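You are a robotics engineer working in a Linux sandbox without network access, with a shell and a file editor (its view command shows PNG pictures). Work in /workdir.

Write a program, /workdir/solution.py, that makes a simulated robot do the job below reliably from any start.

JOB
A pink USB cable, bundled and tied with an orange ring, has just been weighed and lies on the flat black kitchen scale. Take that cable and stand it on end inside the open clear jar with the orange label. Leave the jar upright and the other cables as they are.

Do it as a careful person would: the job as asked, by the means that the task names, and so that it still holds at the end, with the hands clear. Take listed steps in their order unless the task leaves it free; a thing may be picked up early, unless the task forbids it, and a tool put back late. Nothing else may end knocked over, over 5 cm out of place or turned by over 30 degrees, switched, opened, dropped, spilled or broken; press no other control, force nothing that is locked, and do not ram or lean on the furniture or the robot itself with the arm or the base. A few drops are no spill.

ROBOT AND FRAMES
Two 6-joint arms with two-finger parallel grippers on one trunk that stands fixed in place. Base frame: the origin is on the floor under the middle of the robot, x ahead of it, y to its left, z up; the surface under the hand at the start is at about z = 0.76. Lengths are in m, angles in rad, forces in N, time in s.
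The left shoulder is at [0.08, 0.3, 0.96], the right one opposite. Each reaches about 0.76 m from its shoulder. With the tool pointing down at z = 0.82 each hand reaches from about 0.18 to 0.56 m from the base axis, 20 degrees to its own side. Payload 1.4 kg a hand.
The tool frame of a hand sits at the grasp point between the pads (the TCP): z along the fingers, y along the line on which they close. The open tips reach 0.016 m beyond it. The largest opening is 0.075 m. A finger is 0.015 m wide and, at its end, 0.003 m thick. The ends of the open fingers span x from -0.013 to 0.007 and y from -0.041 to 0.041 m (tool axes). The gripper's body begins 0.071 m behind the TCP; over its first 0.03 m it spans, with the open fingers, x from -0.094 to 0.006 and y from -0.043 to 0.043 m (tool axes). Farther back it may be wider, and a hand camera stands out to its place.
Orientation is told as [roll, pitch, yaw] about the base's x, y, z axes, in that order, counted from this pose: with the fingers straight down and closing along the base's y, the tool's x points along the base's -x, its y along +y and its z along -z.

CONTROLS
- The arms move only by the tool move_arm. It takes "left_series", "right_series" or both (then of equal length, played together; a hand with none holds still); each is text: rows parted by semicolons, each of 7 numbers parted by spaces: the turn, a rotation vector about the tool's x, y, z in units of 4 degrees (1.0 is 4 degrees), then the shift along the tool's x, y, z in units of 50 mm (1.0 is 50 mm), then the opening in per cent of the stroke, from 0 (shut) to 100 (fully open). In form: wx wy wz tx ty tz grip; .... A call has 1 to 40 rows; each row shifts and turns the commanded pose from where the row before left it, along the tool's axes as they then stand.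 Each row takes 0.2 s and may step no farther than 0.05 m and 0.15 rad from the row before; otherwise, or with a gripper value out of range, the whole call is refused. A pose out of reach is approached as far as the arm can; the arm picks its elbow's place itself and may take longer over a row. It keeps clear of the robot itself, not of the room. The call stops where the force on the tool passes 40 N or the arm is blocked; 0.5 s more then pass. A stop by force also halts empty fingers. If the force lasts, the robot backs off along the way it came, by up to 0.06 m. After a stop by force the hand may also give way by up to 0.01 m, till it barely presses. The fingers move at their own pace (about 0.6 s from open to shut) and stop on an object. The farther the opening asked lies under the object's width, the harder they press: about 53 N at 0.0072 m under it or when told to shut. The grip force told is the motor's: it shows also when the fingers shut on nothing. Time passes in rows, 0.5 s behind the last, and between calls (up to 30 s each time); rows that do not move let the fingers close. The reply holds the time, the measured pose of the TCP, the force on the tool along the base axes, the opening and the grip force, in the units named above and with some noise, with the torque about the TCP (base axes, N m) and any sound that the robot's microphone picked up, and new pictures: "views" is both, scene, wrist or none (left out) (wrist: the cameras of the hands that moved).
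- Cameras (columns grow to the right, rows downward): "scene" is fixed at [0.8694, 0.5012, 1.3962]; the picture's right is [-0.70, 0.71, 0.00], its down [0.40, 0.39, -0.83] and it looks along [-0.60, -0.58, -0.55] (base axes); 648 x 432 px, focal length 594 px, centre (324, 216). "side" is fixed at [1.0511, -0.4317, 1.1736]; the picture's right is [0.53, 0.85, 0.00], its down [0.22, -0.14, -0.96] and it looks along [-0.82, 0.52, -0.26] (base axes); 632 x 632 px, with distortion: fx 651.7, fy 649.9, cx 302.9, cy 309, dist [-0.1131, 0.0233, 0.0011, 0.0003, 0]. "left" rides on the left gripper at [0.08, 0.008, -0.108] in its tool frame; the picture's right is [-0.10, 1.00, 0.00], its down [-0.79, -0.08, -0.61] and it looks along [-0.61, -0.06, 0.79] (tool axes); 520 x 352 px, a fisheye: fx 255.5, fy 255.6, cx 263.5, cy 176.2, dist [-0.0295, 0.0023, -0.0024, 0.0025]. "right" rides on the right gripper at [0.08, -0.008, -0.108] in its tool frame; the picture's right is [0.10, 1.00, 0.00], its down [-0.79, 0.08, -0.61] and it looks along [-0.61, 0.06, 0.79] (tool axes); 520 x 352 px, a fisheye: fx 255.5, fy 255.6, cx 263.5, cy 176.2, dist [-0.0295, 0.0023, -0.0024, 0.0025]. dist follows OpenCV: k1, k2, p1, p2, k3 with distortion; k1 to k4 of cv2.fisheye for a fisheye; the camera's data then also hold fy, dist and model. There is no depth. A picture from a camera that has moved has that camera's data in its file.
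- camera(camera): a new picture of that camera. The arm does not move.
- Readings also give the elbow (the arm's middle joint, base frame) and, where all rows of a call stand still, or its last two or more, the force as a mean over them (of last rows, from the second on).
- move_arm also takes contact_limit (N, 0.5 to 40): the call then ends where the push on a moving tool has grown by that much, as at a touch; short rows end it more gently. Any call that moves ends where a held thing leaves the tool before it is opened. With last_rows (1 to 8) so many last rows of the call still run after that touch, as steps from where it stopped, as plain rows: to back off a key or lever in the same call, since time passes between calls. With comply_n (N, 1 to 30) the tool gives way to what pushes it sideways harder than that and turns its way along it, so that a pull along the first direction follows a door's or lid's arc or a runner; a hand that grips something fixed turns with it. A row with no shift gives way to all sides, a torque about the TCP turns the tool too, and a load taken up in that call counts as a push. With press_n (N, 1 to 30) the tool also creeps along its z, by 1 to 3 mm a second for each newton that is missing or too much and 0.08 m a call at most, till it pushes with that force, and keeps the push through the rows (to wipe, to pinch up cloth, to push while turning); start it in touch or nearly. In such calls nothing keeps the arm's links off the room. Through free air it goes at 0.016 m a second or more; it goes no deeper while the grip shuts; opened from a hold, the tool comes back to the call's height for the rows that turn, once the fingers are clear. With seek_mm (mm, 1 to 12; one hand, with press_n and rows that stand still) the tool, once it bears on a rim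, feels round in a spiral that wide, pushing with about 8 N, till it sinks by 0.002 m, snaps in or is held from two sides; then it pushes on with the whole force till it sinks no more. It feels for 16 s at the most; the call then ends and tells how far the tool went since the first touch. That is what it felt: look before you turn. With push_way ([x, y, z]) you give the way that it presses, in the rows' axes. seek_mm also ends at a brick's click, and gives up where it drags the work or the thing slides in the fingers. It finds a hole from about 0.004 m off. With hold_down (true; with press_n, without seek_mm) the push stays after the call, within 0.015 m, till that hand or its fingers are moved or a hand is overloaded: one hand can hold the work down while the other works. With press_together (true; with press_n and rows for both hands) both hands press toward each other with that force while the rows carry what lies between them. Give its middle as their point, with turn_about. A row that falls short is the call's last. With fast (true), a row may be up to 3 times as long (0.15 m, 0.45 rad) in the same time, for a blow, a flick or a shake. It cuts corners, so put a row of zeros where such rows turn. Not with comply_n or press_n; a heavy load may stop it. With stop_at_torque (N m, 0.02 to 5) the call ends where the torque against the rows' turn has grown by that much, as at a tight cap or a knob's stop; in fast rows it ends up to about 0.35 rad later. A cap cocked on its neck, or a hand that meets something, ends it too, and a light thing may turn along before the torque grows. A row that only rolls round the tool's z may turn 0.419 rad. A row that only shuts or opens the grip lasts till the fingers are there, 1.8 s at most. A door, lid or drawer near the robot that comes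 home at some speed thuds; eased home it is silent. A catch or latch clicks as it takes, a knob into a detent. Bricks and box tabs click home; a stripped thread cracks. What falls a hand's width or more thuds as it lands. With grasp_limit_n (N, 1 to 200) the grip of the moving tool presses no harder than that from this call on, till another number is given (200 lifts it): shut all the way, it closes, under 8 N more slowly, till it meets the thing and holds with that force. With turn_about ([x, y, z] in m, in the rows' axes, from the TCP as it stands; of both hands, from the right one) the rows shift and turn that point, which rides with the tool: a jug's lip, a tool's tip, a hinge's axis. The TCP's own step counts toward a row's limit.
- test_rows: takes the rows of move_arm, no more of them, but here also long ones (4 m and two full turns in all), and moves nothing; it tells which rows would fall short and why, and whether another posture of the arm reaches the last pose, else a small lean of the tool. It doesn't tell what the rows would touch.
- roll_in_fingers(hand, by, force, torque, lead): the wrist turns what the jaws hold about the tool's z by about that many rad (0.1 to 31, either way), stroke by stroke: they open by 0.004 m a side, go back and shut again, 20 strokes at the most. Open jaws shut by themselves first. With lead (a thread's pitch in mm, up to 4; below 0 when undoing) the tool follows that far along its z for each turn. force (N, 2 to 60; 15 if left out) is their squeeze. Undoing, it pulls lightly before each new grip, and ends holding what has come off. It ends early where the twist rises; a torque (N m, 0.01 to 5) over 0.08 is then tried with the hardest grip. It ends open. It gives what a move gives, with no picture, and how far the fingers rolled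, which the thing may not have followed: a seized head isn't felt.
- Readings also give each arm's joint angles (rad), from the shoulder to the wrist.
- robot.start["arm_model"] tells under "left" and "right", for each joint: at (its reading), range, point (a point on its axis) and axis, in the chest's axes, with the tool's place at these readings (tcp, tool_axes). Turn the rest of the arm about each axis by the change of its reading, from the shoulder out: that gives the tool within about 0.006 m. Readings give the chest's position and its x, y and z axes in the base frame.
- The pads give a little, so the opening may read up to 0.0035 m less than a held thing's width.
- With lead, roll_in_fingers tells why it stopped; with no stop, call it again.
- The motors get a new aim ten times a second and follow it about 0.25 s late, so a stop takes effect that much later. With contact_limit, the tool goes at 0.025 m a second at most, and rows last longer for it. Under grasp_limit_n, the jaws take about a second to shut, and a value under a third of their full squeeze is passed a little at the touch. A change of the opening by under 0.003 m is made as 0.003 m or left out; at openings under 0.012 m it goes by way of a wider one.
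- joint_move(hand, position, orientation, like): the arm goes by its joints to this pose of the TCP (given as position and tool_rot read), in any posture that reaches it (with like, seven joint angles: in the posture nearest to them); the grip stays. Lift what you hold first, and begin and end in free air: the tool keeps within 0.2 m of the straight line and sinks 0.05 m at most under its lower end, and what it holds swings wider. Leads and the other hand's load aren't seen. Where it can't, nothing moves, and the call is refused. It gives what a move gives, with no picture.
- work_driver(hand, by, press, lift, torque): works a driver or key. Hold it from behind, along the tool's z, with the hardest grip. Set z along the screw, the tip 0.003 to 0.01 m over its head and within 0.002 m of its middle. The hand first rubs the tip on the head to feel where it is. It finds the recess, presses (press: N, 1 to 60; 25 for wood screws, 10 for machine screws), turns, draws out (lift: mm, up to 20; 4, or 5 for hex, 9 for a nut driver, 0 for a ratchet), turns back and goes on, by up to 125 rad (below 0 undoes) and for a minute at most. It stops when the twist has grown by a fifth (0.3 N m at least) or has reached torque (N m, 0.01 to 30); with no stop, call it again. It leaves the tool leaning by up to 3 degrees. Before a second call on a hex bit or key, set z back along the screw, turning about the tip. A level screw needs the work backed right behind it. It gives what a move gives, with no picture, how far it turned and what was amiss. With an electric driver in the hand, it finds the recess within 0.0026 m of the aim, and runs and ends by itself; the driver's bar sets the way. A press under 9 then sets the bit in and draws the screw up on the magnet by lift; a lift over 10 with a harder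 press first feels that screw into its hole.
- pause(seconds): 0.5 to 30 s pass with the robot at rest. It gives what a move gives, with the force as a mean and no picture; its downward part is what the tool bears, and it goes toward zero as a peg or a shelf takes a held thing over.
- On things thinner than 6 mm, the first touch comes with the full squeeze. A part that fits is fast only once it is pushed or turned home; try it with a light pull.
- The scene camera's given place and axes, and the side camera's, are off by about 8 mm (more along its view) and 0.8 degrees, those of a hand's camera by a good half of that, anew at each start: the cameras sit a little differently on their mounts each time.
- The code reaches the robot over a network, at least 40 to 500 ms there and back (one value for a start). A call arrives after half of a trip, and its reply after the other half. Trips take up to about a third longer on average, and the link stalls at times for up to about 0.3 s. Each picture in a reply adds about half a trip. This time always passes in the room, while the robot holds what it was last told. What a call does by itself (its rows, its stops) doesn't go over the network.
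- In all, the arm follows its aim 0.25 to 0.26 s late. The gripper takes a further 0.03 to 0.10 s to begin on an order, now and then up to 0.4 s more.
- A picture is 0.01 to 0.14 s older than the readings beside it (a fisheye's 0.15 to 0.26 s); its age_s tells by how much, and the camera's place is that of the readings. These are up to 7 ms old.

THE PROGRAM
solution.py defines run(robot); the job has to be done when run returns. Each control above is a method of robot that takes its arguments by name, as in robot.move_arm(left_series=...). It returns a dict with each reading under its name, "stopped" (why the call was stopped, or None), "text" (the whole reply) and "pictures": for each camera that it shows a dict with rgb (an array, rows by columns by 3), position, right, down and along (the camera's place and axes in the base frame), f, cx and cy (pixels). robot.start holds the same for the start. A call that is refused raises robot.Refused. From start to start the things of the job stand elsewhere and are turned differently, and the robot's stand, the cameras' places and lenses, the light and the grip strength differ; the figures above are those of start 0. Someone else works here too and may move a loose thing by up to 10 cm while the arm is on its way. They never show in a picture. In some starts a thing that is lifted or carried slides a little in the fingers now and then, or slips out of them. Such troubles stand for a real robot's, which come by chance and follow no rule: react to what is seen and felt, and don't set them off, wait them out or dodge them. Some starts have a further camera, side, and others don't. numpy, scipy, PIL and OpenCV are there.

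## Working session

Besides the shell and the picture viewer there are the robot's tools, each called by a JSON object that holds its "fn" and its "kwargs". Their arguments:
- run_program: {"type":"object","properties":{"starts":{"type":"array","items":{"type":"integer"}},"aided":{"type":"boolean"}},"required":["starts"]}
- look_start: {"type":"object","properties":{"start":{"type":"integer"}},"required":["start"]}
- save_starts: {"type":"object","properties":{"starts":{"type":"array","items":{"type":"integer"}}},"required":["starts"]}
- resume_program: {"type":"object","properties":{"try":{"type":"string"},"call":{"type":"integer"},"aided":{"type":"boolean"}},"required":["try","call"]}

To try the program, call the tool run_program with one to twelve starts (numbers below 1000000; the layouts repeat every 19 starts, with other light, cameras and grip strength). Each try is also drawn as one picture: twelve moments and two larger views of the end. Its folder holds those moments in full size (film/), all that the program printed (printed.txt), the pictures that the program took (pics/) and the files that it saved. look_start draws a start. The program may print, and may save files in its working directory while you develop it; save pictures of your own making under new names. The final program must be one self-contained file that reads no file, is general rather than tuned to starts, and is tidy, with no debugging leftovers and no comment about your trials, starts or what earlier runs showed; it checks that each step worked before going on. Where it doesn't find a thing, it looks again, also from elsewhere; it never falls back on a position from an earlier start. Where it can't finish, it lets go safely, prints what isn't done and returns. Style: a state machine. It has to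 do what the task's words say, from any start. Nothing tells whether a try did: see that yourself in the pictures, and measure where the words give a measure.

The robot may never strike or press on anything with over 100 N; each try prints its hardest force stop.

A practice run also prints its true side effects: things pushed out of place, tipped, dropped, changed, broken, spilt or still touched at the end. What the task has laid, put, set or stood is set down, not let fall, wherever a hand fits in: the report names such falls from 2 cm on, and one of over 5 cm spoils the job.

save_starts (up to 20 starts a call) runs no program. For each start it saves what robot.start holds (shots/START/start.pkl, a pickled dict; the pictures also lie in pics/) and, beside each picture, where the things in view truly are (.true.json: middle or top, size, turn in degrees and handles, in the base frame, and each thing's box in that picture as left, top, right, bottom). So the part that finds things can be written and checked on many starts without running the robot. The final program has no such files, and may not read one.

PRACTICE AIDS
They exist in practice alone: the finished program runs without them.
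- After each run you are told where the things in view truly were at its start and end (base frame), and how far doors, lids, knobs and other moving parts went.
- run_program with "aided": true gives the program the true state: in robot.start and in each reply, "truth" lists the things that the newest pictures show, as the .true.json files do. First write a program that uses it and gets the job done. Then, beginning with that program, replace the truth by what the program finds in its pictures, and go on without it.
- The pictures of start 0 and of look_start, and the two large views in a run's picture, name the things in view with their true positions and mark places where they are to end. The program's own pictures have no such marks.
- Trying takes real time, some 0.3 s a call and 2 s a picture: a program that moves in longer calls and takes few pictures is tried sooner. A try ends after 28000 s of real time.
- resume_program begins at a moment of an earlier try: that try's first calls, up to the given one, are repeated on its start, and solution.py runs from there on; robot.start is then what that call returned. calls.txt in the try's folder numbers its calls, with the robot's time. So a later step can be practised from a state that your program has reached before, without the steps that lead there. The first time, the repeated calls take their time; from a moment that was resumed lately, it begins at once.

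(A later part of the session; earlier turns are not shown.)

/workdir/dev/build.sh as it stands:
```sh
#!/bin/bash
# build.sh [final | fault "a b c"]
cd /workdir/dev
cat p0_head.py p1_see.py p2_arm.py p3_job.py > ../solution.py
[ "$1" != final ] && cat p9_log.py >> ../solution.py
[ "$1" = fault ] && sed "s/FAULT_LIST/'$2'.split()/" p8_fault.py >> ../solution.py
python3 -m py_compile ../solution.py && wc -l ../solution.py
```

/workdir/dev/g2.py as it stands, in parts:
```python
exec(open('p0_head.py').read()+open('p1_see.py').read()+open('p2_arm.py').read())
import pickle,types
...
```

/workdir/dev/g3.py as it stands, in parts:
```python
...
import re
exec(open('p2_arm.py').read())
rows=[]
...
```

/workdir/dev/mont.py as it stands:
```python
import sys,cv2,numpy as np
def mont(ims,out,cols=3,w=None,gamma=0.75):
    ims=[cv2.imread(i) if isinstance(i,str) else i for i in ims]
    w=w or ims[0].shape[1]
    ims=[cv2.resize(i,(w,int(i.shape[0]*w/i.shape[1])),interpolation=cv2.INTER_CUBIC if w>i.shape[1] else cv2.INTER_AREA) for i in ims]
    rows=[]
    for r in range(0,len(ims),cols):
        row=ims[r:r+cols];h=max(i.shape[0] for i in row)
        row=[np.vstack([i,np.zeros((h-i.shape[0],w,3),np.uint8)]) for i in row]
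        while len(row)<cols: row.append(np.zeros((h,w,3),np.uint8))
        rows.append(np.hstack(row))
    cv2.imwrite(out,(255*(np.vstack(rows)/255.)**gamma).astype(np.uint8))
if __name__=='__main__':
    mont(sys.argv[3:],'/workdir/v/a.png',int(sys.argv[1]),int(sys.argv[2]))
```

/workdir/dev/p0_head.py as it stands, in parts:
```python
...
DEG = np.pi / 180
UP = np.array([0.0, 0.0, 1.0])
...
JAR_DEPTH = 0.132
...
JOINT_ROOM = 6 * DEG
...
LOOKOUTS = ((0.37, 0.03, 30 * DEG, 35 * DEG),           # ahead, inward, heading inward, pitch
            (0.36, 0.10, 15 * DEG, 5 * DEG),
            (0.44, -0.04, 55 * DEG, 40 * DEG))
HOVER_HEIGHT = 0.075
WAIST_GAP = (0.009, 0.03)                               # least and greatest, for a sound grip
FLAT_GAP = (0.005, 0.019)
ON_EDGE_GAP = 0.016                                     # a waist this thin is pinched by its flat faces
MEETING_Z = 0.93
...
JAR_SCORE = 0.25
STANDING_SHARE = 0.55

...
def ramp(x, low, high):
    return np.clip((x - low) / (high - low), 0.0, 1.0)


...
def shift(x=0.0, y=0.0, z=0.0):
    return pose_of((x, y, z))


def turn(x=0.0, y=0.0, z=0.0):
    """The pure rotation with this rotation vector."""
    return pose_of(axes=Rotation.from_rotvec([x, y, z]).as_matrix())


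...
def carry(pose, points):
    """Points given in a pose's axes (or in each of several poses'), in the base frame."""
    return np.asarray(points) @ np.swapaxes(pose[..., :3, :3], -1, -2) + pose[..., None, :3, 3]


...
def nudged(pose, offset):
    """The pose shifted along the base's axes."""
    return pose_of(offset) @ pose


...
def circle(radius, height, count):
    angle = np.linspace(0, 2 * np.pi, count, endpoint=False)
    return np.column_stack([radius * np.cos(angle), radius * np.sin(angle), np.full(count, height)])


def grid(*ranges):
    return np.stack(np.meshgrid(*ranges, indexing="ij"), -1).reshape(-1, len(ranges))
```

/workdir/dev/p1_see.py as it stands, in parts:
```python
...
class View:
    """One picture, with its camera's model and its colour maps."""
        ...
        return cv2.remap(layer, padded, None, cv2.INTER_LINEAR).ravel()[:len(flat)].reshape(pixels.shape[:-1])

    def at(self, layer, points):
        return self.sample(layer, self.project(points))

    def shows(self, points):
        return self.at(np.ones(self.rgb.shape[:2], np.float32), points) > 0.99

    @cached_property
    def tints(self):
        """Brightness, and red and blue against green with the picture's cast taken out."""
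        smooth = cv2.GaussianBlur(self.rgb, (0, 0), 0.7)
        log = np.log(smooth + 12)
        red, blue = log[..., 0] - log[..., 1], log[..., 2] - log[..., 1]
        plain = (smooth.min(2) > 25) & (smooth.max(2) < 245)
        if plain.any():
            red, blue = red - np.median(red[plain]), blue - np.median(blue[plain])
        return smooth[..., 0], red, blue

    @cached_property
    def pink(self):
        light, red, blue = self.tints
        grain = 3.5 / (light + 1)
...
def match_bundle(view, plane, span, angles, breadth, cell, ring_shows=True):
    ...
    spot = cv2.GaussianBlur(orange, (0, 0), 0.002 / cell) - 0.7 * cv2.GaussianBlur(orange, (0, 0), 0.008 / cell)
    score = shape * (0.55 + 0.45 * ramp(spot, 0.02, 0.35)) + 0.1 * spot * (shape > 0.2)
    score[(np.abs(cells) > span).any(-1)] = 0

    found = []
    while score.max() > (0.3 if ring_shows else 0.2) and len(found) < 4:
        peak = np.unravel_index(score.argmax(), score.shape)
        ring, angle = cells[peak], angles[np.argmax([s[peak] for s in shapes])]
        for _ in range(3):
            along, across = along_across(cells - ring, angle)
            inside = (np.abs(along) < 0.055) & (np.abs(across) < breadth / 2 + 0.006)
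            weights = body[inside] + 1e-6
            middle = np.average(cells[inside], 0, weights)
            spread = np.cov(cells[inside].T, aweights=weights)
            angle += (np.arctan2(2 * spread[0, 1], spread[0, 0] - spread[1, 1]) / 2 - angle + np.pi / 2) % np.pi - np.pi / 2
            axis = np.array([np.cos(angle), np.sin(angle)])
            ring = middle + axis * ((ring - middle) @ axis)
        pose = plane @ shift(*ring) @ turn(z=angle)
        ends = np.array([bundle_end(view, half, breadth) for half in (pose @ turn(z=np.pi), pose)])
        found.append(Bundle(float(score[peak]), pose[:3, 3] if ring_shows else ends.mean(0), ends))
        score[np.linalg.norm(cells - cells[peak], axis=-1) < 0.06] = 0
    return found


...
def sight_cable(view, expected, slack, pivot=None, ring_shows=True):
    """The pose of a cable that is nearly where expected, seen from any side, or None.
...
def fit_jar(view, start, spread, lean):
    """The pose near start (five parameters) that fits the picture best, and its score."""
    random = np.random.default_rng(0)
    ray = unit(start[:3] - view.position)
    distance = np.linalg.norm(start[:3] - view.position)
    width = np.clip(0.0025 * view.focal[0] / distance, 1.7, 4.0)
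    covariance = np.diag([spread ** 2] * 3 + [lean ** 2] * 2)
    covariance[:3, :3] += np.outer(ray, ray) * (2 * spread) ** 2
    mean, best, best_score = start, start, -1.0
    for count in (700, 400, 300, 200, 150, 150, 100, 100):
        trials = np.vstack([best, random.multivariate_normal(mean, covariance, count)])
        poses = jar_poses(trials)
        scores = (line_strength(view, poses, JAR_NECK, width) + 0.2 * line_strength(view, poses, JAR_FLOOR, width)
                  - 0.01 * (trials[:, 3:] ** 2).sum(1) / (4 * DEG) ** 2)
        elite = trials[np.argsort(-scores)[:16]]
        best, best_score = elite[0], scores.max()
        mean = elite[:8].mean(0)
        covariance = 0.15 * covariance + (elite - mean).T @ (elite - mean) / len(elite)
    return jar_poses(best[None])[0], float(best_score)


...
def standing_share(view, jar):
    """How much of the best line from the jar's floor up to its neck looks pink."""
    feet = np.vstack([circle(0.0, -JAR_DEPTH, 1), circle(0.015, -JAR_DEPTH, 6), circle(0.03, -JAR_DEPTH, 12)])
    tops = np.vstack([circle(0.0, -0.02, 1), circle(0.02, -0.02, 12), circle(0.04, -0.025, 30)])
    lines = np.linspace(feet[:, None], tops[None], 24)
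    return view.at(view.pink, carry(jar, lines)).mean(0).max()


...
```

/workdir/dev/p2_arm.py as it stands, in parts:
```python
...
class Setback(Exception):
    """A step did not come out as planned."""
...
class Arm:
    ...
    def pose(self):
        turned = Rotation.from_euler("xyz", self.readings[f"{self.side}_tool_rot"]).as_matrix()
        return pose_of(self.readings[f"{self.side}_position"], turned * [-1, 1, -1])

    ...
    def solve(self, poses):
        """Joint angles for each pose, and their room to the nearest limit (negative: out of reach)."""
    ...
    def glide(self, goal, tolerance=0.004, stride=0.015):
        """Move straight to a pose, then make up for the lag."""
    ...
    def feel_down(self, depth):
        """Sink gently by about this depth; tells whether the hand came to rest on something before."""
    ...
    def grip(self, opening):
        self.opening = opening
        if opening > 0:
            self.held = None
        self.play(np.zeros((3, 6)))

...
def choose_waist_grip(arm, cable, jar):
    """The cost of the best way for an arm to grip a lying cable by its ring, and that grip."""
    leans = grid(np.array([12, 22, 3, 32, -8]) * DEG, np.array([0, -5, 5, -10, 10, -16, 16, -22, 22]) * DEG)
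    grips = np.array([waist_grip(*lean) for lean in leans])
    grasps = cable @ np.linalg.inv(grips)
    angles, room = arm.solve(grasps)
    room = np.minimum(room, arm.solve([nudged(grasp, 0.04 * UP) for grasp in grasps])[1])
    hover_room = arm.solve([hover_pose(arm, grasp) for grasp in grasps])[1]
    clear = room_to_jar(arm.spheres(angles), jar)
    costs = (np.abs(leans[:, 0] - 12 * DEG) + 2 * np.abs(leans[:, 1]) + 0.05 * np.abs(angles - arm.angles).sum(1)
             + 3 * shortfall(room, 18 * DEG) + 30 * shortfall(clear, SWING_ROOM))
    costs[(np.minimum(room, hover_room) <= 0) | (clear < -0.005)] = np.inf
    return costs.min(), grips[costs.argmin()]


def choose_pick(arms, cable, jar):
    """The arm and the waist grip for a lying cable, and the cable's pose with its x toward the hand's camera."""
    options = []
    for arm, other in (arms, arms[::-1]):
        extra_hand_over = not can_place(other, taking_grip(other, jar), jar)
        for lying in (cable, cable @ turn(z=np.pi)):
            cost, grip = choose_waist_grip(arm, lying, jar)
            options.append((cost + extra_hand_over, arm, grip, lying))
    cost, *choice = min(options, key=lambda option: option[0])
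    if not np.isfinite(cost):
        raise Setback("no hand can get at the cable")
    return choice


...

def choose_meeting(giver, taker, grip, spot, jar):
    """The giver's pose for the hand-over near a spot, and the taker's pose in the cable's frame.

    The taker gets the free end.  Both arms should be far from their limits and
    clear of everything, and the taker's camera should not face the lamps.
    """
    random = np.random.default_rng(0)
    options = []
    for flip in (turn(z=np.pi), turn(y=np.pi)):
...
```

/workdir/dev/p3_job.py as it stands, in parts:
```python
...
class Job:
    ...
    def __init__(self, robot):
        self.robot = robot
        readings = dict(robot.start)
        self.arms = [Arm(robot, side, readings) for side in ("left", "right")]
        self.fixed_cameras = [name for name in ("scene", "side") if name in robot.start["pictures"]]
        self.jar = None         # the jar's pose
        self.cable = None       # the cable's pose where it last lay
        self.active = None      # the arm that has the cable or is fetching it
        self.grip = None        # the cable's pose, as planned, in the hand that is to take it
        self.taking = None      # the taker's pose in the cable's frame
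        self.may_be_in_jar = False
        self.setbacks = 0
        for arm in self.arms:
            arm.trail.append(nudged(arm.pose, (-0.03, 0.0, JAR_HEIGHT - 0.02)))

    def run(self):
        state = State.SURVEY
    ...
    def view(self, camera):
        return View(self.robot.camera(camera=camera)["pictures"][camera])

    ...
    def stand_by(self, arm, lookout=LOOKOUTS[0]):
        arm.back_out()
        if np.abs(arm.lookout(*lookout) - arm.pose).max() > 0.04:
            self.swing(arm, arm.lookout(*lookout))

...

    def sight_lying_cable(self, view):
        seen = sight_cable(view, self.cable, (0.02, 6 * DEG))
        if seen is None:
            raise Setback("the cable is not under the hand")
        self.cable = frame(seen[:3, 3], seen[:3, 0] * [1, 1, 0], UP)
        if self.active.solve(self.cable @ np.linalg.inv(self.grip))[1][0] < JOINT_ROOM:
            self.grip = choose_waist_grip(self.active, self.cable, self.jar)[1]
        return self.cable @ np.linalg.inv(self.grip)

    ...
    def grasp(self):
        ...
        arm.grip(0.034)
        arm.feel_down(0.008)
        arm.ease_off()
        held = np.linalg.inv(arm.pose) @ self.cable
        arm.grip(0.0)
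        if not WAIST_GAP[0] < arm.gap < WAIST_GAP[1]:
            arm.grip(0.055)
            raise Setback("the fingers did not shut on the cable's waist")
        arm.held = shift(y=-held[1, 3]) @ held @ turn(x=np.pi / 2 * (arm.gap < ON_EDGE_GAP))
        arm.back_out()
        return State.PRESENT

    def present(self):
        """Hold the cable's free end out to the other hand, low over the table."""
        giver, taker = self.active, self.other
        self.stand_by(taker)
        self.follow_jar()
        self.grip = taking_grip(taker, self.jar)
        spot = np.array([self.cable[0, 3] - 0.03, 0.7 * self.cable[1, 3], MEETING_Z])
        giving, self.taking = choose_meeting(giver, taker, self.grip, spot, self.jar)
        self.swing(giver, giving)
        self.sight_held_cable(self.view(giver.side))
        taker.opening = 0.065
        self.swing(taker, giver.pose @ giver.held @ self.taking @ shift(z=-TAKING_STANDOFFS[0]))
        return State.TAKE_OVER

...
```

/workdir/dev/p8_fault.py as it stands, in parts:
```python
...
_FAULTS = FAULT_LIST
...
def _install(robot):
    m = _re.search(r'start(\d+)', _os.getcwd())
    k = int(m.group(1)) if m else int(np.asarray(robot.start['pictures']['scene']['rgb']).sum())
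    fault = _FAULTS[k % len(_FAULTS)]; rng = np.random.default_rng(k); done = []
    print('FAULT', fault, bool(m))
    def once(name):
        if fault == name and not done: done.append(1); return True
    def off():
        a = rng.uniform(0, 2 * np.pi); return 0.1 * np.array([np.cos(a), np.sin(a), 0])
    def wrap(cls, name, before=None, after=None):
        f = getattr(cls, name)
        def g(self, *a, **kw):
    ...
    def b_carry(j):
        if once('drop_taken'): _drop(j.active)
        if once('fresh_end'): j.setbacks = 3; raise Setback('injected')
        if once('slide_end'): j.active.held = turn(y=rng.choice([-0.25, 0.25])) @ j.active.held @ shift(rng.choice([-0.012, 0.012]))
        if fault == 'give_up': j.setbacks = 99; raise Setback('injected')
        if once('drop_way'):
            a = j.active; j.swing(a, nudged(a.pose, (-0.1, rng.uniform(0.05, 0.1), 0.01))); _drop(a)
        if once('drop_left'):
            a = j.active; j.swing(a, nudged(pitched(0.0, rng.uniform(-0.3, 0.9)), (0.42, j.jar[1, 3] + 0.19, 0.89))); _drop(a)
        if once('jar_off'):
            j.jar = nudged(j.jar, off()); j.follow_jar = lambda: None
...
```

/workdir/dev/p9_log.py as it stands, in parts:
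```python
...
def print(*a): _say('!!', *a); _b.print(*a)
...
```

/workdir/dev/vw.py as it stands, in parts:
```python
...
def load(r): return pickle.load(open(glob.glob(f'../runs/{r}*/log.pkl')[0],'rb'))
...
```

View /workdir/v/a.png

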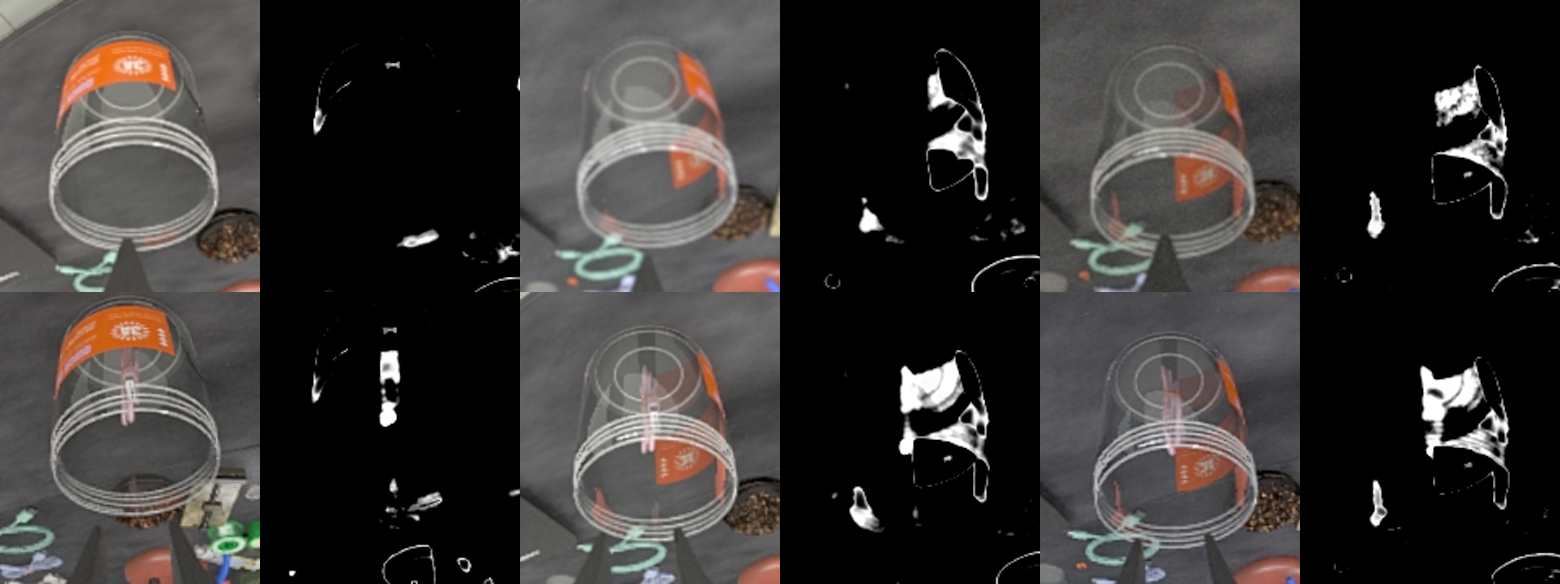

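```bash
cd /workdir/dev; cat > g5.py <<'E'
from vw import *
R=pickle.load(open('/tmp/ver.pkl','rb'))
pos=[(r[1],View(r[3]['pic']),r[4]) for r in R[3:]];neg=[(r[1],View(r[3]['pic']),r[4]) for r in R[:3]]
neg2=[]
for f in sorted(glob.glob('../runs/01[0-2]*/log.pkl')):
    L=pickle.load(open(f,'rb'))
    for e in L[:4]:
        if e['cam']=='left':
            for n,a,r in e['calls']:
                if n=='find_jar' and r: neg2.append((f,View(e['pic']),r[0]))
def share(V,jar,layer):
    feet = np.vstack([circle(0.0, -JAR_DEPTH, 1), circle(0.015, -JAR_DEPTH, 6), circle(0.03, -JAR_DEPTH, 12)])
    tops = np.vstack([circle(0.0, -0.02, 1), circle(0.02, -0.02, 12), circle(0.04, -0.025, 30)])
    lines = np.linspace(feet[:, None], tops[None], 24)
    return V.at(layer.astype(np.float32), carry(jar, lines)).mean(0).max()
def var(k):
    def f(V):
        l,r,b=V.tints
        if k==0: return V.pink
        if k==1: return V.pink*ramp(b,0.0,0.03)
        if k==2: return V.pink*ramp(b-0.1*r,0.0,0.03)
        if k==3: return V.pink*ramp(b,-0.015,0.015)
        if k==4: return V.pink*ramp(b,0.01,0.04)
        if k==5: return V.pink*ramp(b+0.0*r,-0.01,0.03)*ramp(l/np.median(l),1.0,1.3)
    return f
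for k in range(6):
    f=var(k);S=[np.sort([share(V,j,f(V)) for n,V,j in G]) for G in (pos,neg,neg2)]
    print(k,'pos',S[0][:6].round(2),np.median(S[0]).round(2),'neg',S[1].round(2),'neg2',S[2][-5:].round(2))
print(len(pos),len(neg2))
E
python3 g5.py
```

```text
0 pos [0.71 0.85 0.86 0.88 0.9  0.91] 0.99 neg [0.04 0.55 0.55] neg2 [0.45 0.52 0.55 0.57 0.61]
1 pos [0.43 0.68 0.73 0.75 0.77 0.82] 0.94 neg [0.   0.01 0.03] neg2 [0.09 0.09 0.09 0.1  0.12]
2 pos [0.38 0.52 0.53 0.54 0.54 0.56] 0.83 neg [0.   0.   0.01] neg2 [0.05 0.07 0.09 0.09 0.1 ]
3 pos [0.51 0.75 0.8  0.81 0.83 0.84] 0.95 neg [0.   0.11 0.16] neg2 [0.1  0.12 0.15 0.24 0.25]
4 pos [0.39 0.58 0.59 0.66 0.67 0.68] 0.87 neg [0.   0.   0.01] neg2 [0.06 0.08 0.09 0.1  0.1 ]
5 pos [0.45 0.7  0.74 0.77 0.79 0.82] 0.94 neg [0.   0.04 0.07] neg2 [0.08 0.08 0.09 0.13 0.16]
49 35
```

```bash
cd /workdir/dev; grep -v "find_jar\|lying_c\|scene cable\|side cable" ../runs/014_start33/trace.txt | cut -c1-150 | sed -n '/slipped\|does not see/,$p' | head -75
```

```text
!! TAKE_OVER: the taking hand does not see the cable
== recover t=53.1
   l glide 1.3s [ 0.481 -0.015  1.01 ] err [ 3 -2 -1] 0d gap 0.0651
== survey t=54.4
   l sweep 3.1s [0.372 0.269 1.039] err [ 2 -1 -1] 1d gap 0.0651 q [  0 -10 104  55  73 -26]
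   r sweep 5.8s [ 0.368 -0.269  1.043] err [-1  2  3] 1d gap 0.0 q [  0 -11 104  56  72 -25]
  #17 left cable ([0.564, 0.027, 0.767], -89.0, [0.76, 0.773]) jar ([0.492, 0.204, 0.828], 0)
  #18 right cable ([0.564, 0.027, 0.767], -89.0, [0.76, 0.773]) jar ([0.492, 0.204, 0.828], 0)
== reach t=63.3
   l sweep 7.6s [0.558 0.027 0.874] err [-1  3  4] 1d gap 0.0751 q [ 23  56  50  59  83 112]
  #19 left cable ([0.564, 0.027, 0.767], -89.0, [0.76, 0.773]) jar ([0.492, 0.204, 0.828], 0)
     sight_cable#19: [0.569 0.011 0.775] moved [  2   2 -10] tool [ -5   7 100] ax [-0.976  0.024 -0.217]
  #22 right cable ([0.564, 0.027, 0.767], -89.0, [0.76, 0.773]) jar ([0.492, 0.204, 0.828], 0)
== grasp t=70.9
   l glide 3.6s [0.565 0.011 0.82 ] err [-2  2  0] 1d gap 0.0551
  #23 left cable ([0.564, 0.027, 0.767], -89.0, [0.76, 0.773]) jar ([0.492, 0.204, 0.828], 0)
     sight_cable#23: [0.566 0.011 0.771] moved [-3  0 -4] tool [-10   7  47] ax [ 0.982 -0.001  0.191]
   l glide 4.6s [0.562 0.011 0.795] err [-2  1 -3] 1d gap 0.0551
   l feel_down 6.0s [0.562 0.01  0.789] (0.05,) went [ 0 -1 -7] F [4.89, -1.2, 4.8] gap 0.0551
  #24 left cable ([0.564, 0.027, 0.767], -89.0, [0.76, 0.773]) jar ([0.492, 0.204, 0.828], 0)
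     sight_cable#24: [0.565 0.012 0.768] moved [-1  1 -3] tool [-7  1 20] ax [0.984 0.004 0.181]
   l grip 1.4s [0.564 0.009 0.789] (0.034,) went [ 2 -1  0] F [-3.34, 2.05, 2.06] gap 0.034
   l feel_down 1.4s [0.564 0.008 0.788] (0.008,) went [ 0 -1 -1] F [-5.14, 2.89, 3.63] gap 0.034
   l grip 1.4s [0.566 0.007 0.788] (0.0,) went [ 1 -1  0] F [-0.22, 0.46, 2.68] gap 0.0205
   l glide 3.1s [0.55 0.02 0.86] err [0 1 0] 0d gap 0.0205
== present t=94.7
  #27 right cable ([0.552, 0.035, 0.837], -87.0, [0.829, 0.846]) jar ([0.492, 0.204, 0.828], 0)
   l sweep 5.0s [0.518 0.022 0.971] err [ 2 -2  1] 1d gap 0.0205 q [16 45 62 54 49 94]
  #28 left cable ([0.525, 0.024, 0.948], -108.0, [0.91, 0.986]) jar ([0.492, 0.204, 0.828], 0)
     sight_cable#28: [0.523 0.015 0.954] moved [1 0 1] tool [-8 -2 18] ax [0.981 0.004 0.193]
   r sweep 4.2s [ 0.434 -0.049  0.998] err [ 1 -3  3] 1d gap 0.0648 q [ 33  -1 141 -35 102  65]
== take_over t=103.9
   r glide 1.1s [ 0.433 -0.046  0.994] err [0 0 0] 0d gap 0.0648
  #29 right cable ([0.525, 0.024, 0.948], -108.0, [0.91, 0.986]) jar ([0.492, 0.204, 0.828], 0)
     sight_cable#29: [0.521 0.024 0.955] moved [-2  9  2] tool [ 35   6 113] ax [-0.703  0.    -0.711]
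   r glide 2.7s [ 0.459 -0.025  0.989] err [1 1 1] 0d gap 0.0648
  #30 right cable ([0.525, 0.025, 0.948], -108.0, [0.911, 0.986]) jar ([0.492, 0.204, 0.828], 0)
     sight_cable#30: [0.519 0.026 0.954] moved [-2  2 -1] tool [31 -2 80] ax [-0.707  0.005 -0.707]
   r glide 1.6s [ 0.476 -0.015  0.98 ] err [-2  0 -1] 0d gap 0.0648
  #31 right cable ([0.525, 0.025, 0.948], -108.0, [0.911, 0.986]) jar ([0.492, 0.204, 0.828], 0)
     sight_cable#31: [0.525 0.024 0.954] moved [ 5 -2  0] tool [22  0 63] ax [-0.712  0.    -0.702]
   r glide 2.7s [ 0.512 -0.006  0.975] err [1 1 2] 0d gap 0.0648
   r grip 1.6s [ 0.511 -0.005  0.975] (0.0,) went [-1  2  0] F [-2.69, -1.07, 0.51] gap 0.0127
   l grip 1.4s [0.516 0.023 0.971] (0.055,) went [0 0 1] F [5.62, -1.48, 0.12] gap 0.0554
   l glide 1.6s [0.512 0.065 1.011] err [-1  0 -2] 0d gap 0.0554
   l sweep 5.1s [0.369 0.27  1.047] err [-1  0  7] 1d gap 0.0554 q [ -1 -11 103  56  72 -26]
  #32 right cable ([0.523, 0.026, 0.947], -108.0, [0.911, 0.984]) jar ([0.492, 0.204, 0.828], 0)
     sight_cable#32: [0.523 0.025 0.951] moved [-1 -1 -4] tool [29 -4 26] ax [ 0.723 -0.036  0.69 ]
== carry t=121.7
  #35 left cable ([0.523, 0.026, 0.947], -108.0, [0.911, 0.984]) jar ([0.492, 0.204, 0.828], 0)
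   r sweep 5.5s [0.444 0.143 1.034] err [ 5 -2  0] 1d gap 0.0124 q [49 43 43 47 90  1]
  #36 right cable ([0.441, 0.136, 0.988], 9.0, [0.928, 1.047]) jar ([0.492, 0.204, 0.828], 0)
     sight_cable#36: [0.446 0.14  0.993] moved [ 1  0 -1] tool [30 -5 27] ax [ 0.728 -0.007  0.686]
   r glide 2.4s [0.479 0.202 1.029] err [-3 -2  3] 1d gap 0.0124
  #37 right cable ([0.485, 0.202, 0.981], -127.0, [0.92, 1.042]) jar ([0.492, 0.204, 0.828], 0)
     sight_cable#37: [0.491 0.206 0.99 ] moved [1 0 0] tool [30 -6 28] ax [ 0.726 -0.02   0.688]
   r glide 1.4s [0.48  0.204 1.024] err [ 0  0 -3] 0d gap 0.0124
  #38 right cable ([0.487, 0.205, 0.976], -128.0, [0.915, 1.037]) jar ([0.492, 0.204, 0.828], 0)
     sight_cable#38: [0.492 0.207 0.984] moved [-1 -1 -1] tool [31 -6 27] ax [ 0.751 -0.018  0.66 ]
== present t=131.0
  #41 left cable ([0.487, 0.205, 0.976], -128.0, [0.914, 1.037]) jar ([0.492, 0.204, 0.828], 0)
   r sweep 7.6s [ 0.568 -0.058  0.971] err [  2   4 -12] 1d gap 0.0124 q [ 11  38 107 -45  51  94]
  #42 right cable ([0.567, -0.022, 0.968], -83.0, [0.951, 0.984]) jar ([0.492, 0.204, 0.828], 0)
     sight_cable#42: [ 0.561 -0.018  0.966] moved [ 1 -1 -1] tool [29 -7 27] ax [ 0.739 -0.023  0.673]
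   l sweep 5.0s [0.516 0.095 0.983] err [5 3 6] 2d gap 0.0653 q [  6  31 118 -49  39  92]
== take_over t=143.6
   l glide 1.0s [0.511 0.091 0.977] err [ 0 -1  0] 0d gap 0.0653
  #43 left cable ([0.567, -0.022, 0.968], -83.0, [0.951, 0.984]) jar ([0.492, 0.204, 0.828], 0)
     sight_cable#43: [ 0.549 -0.027  0.989] moved [-12  -9  23] tool [ 34 -20 118] ax [-0.426  0.004 -0.905]
   l glide 2.7s [0.516 0.058 0.995] err [ 0  1 -1] 0d gap 0.0653
  #44 left cable ([0.567, -0.022, 0.968], -83.0, [0.951, 0.984]) jar ([0.492, 0.204, 0.828], 0)
     sight_cable#44: [ 0.555 -0.032  0.99 ] moved [ 6 -5  1] tool [15 -4 97] ax [-0.417  0.003 -0.909]
   l glide 2.7s [0.536 0.031 0.995] err [ 1 -1  1] 0d gap 0.0653
  #45 left cable ([0.567, -0.022, 0.968], -83.0, [0.952, 0.984]) jar ([0.492, 0.204, 0.828], 0)
     sight_cable#45: [ 0.556 -0.033  0.989] moved [ 1 -1 -2] tool [16  2 65] ax [-0.42  -0.001 -0.907]
```

```bash
cd /workdir/dev; python3 - <<'E'
def sub(f,a,b,n=1):
    s=open(f).read(); assert s.count(a)==n,(f,a,s.count(a)); open(f,'w').write(s.replace(a,b))
sub('p0_head.py','STANDING_SHARE = 0.55','STANDING_SHARE = 0.27')
sub('p0_head.py','HOVER_HEIGHT = 0.075\n','''HOVER_HEIGHT = 0.075
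WAIST_TILTS = np.array([12, 20, 3, -8, -18, -28]) * DEG # farther back, the fingers would ride up on a loop
WAIST_ROLLS = np.array([0, -5, 5, -10, 10, -15, 15]) * DEG
''')
sub('p1_see.py','''    return view.at(view.pink, carry(jar, lines)).mean(0).max()''','''    return view.at(view.cool_pink, carry(jar, lines)).mean(0).max()''')
sub('p1_see.py','''    @cached_property
    def orange(self):''','''    @cached_property
    def cool_pink(self):
        """Pink with some blue in it, unlike the orange label's reflections."""
        return self.pink * ramp(self.tints[2], 0.0, 0.03)

    @cached_property
    def orange(self):''')
sub('p2_arm.py','''    leans = grid(np.array([12, 22, 3, 32, -8]) * DEG, np.array([0, -5, 5, -10, 10, -16, 16, -22, 22]) * DEG)
''','''    leans = grid(WAIST_TILTS, WAIST_ROLLS)
''')
sub('p2_arm.py','''    costs = (np.abs(leans[:, 0] - 12 * DEG) + 2 * np.abs(leans[:, 1]) + 0.05''','''    costs = (np.abs(leans[:, 0] - WAIST_TILTS[0]) + 10 * leans[:, 1] ** 2 + 0.05''')
sub('p2_arm.py','''def choose_meeting(giver, taker, grip, spot, jar):''','''def choose_meeting(giver, taker, grip, spot, jar, random):''')
sub('p2_arm.py','''    random = np.random.default_rng(0)
    options = []
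''','''    options = []
''')
sub('p3_job.py','spot, self.jar)\n','spot, self.jar, self.random)\n')
sub('p3_job.py','''        self.setbacks = 0
''','''        self.setbacks = 0
        self.random = np.random.default_rng(0)
''')
sub('p3_job.py','''            for arm in self.arms:
                self.stand_by(arm, lookout)
''','''            for arm in self.arms:
                if arm.held is None or lookout is not LOOKOUTS[0]:
                    self.stand_by(arm, lookout)
''')
sub('p3_job.py','''        for _ in range(3):
            if not arm.feel_down(0.05):
                raise Setback("there is nothing under the finger tips")
            goal = self.sight_lying_cable(self.view(arm.side))
            miss = goal[:3, 3] - arm.pose[:3, 3]
            if np.linalg.norm(miss[:2]) < 0.008 and miss[2] > -0.012:
                break
            arm.glide(nudged(arm.pose, 0.012 * UP), tolerance=0.006)
            arm.glide(nudged(goal, (0.012 - miss[2]) * UP), tolerance=0.003)
''','''        for tolerance in (0.006, 0.008, 0.012):
            if not arm.feel_down(0.05):
                raise Setback("there is nothing under the finger tips")
            goal = self.sight_lying_cable(self.view(arm.side), touching=True)
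            if np.linalg.norm(goal[:2, 3] - arm.pose[:2, 3]) < tolerance:
                break
            arm.glide(nudged(arm.pose, 0.012 * UP), tolerance=0.006)
            arm.glide(nudged(goal, 0.012 * UP), tolerance=0.003)
''')
sub('p3_job.py','''    def sight_lying_cable(self, view):
        seen = sight_cable(view, self.cable, (0.02, 6 * DEG))
        if seen is None:
            raise Setback("the cable is not under the hand")
''','''    def sight_lying_cable(self, view, touching=False):
        """Fix the cable's pose in the active hand's own view; gives the pose for gripping it.

        Finger tips that touch down beside it tell its height better than the picture does.
        """
        arm = self.active
        seen = sight_cable(view, self.cable, (0.02, 6 * DEG))
        if seen is None:
            raise Setback("the cable is not under the hand")
        if touching:
            ray = seen[:3, 3] - view.position
            height = (arm.pose @ self.grip)[2, 3] - arm.gap / 2 * abs(self.grip[1, 2])
            seen = nudged(seen, ray * (height - seen[2, 3]) / ray[2])
''')
sub('p3_job.py','''        if self.active.solve(self.cable @ np.linalg.inv(self.grip))[1][0] < JOINT_ROOM:
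            self.grip = choose_waist_grip(self.active, self.cable, self.jar)[1]
''','''        if not touching and arm.solve(self.cable @ np.linalg.inv(self.grip))[1][0] < JOINT_ROOM:
            self.grip = choose_waist_grip(arm, self.cable, self.jar)[1]
''')
sub('p3_job.py','''        arm.held = shift(y=-held[1, 3]) @ held @ turn(x=np.pi / 2 * (arm.gap < ON_EDGE_GAP))
''','''        arm.held = shift(y=-held[1, 3]) @ held
        if arm.gap < ON_EDGE_GAP:
            arm.held = arm.held @ turn(x=np.pi / 2)
        if arm.held[2, 0] < -0.22:      # the hand's camera overhangs that end, so the other is the free one
            arm.held = arm.held @ turn(z=np.pi)
''')
sub('p8_fault.py','''    def once(name):''','''    global WAIST_TILTS, WAIST_ROLLS
    if fault.startswith('tilt'): WAIST_TILTS = np.array([float(fault[4:])]) * DEG
    if fault.startswith('roll'): WAIST_ROLLS = np.array([-1, 1]) * float(fault[4:]) * DEG
    def once(name):''')
sub('p8_fault.py','(-0.1, rng.uniform(0.05, 0.1), 0.01)','(-0.02, rng.uniform(0.05, 0.1), 0.01)')
E
grep -n "ON_EDGE\|WAIST_" p0_head.py; python3 - <<'E'
import json,glob
for s in range(19):
    t=json.load(open(glob.glob(f'/workdir/shots/{s}/pics/*scene*true.json')[0]));t=t['things'] if isinstance(t,dict) else t
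    print(s,[k['centre'][:2] for k in t if k['name'] in('pink tied USB cable','clear cable jar')])
E
```

```text
63:WAIST_TILTS = np.array([12, 20, 3, -8, -18, -28]) * DEG # farther back, the fingers would ride up on a loop
64:WAIST_ROLLS = np.array([0, -5, 5, -10, 10, -15, 15]) * DEG
65:WAIST_GAP = (0.009, 0.03)                               # least and greatest, for a sound grip
67:ON_EDGE_GAP = 0.016                                     # a waist this thin is pinched by its flat faces
0 [[0.517, -0.149], [0.534, 0.206]]
1 [[0.517, -0.149], [0.464, 0.081]]
2 [[0.567, -0.099], [0.501, 0.216]]
3 [[0.467, -0.099], [0.491, 0.106]]
4 [[0.517, -0.149], [0.455, 0.125]]
5 [[0.517, -0.149], [0.485, 0.07]]
6 [[0.517, -0.149], [0.529, 0.198]]
7 [[0.517, -0.199], [0.429, 0.026]]
8 [[0.517, -0.149], [0.46, 0.197]]
9 [[0.567, -0.149], [0.562, 0.04]]
10 [[0.567, -0.149], [0.527, 0.22]]
11 [[0.567, -0.099], [0.554, 0.16]]
12 [[0.517, -0.149], [0.526, 0.123]]
13 [[0.517, -0.099], [0.487, 0.202]]
14 [[0.567, -0.149], [0.492, 0.204]]
15 [[0.517, -0.149], [0.462, 0.138]]
16 [[0.517, -0.149], [0.426, 0.137]]
17 [[0.467, -0.199], [0.449, 0.021]]
18 [[0.467, -0.099], [0.437, 0.16]]
```

```bash
cd /workdir/dev; python3 - <<'E'
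def sub(f,a,b,n=1):
    s=open(f).read(); assert s.count(a)==n,(f,a,s.count(a)); open(f,'w').write(s.replace(a,b))
sub('p8_fault.py',"fault = _FAULTS[k % len(_FAULTS)];","fault = dict(x.split(':') for x in _FAULTS).get(str(k), 'none');")
E
./build.sh fault "60:tilt-28 150:tilt-28 151:tilt-18 191:tilt-18 192:tilt20 163:roll15 123:roll15 40:slide_waist 34:drop_way 37:drop_way"
```

```text
1253 ../solution.py
```

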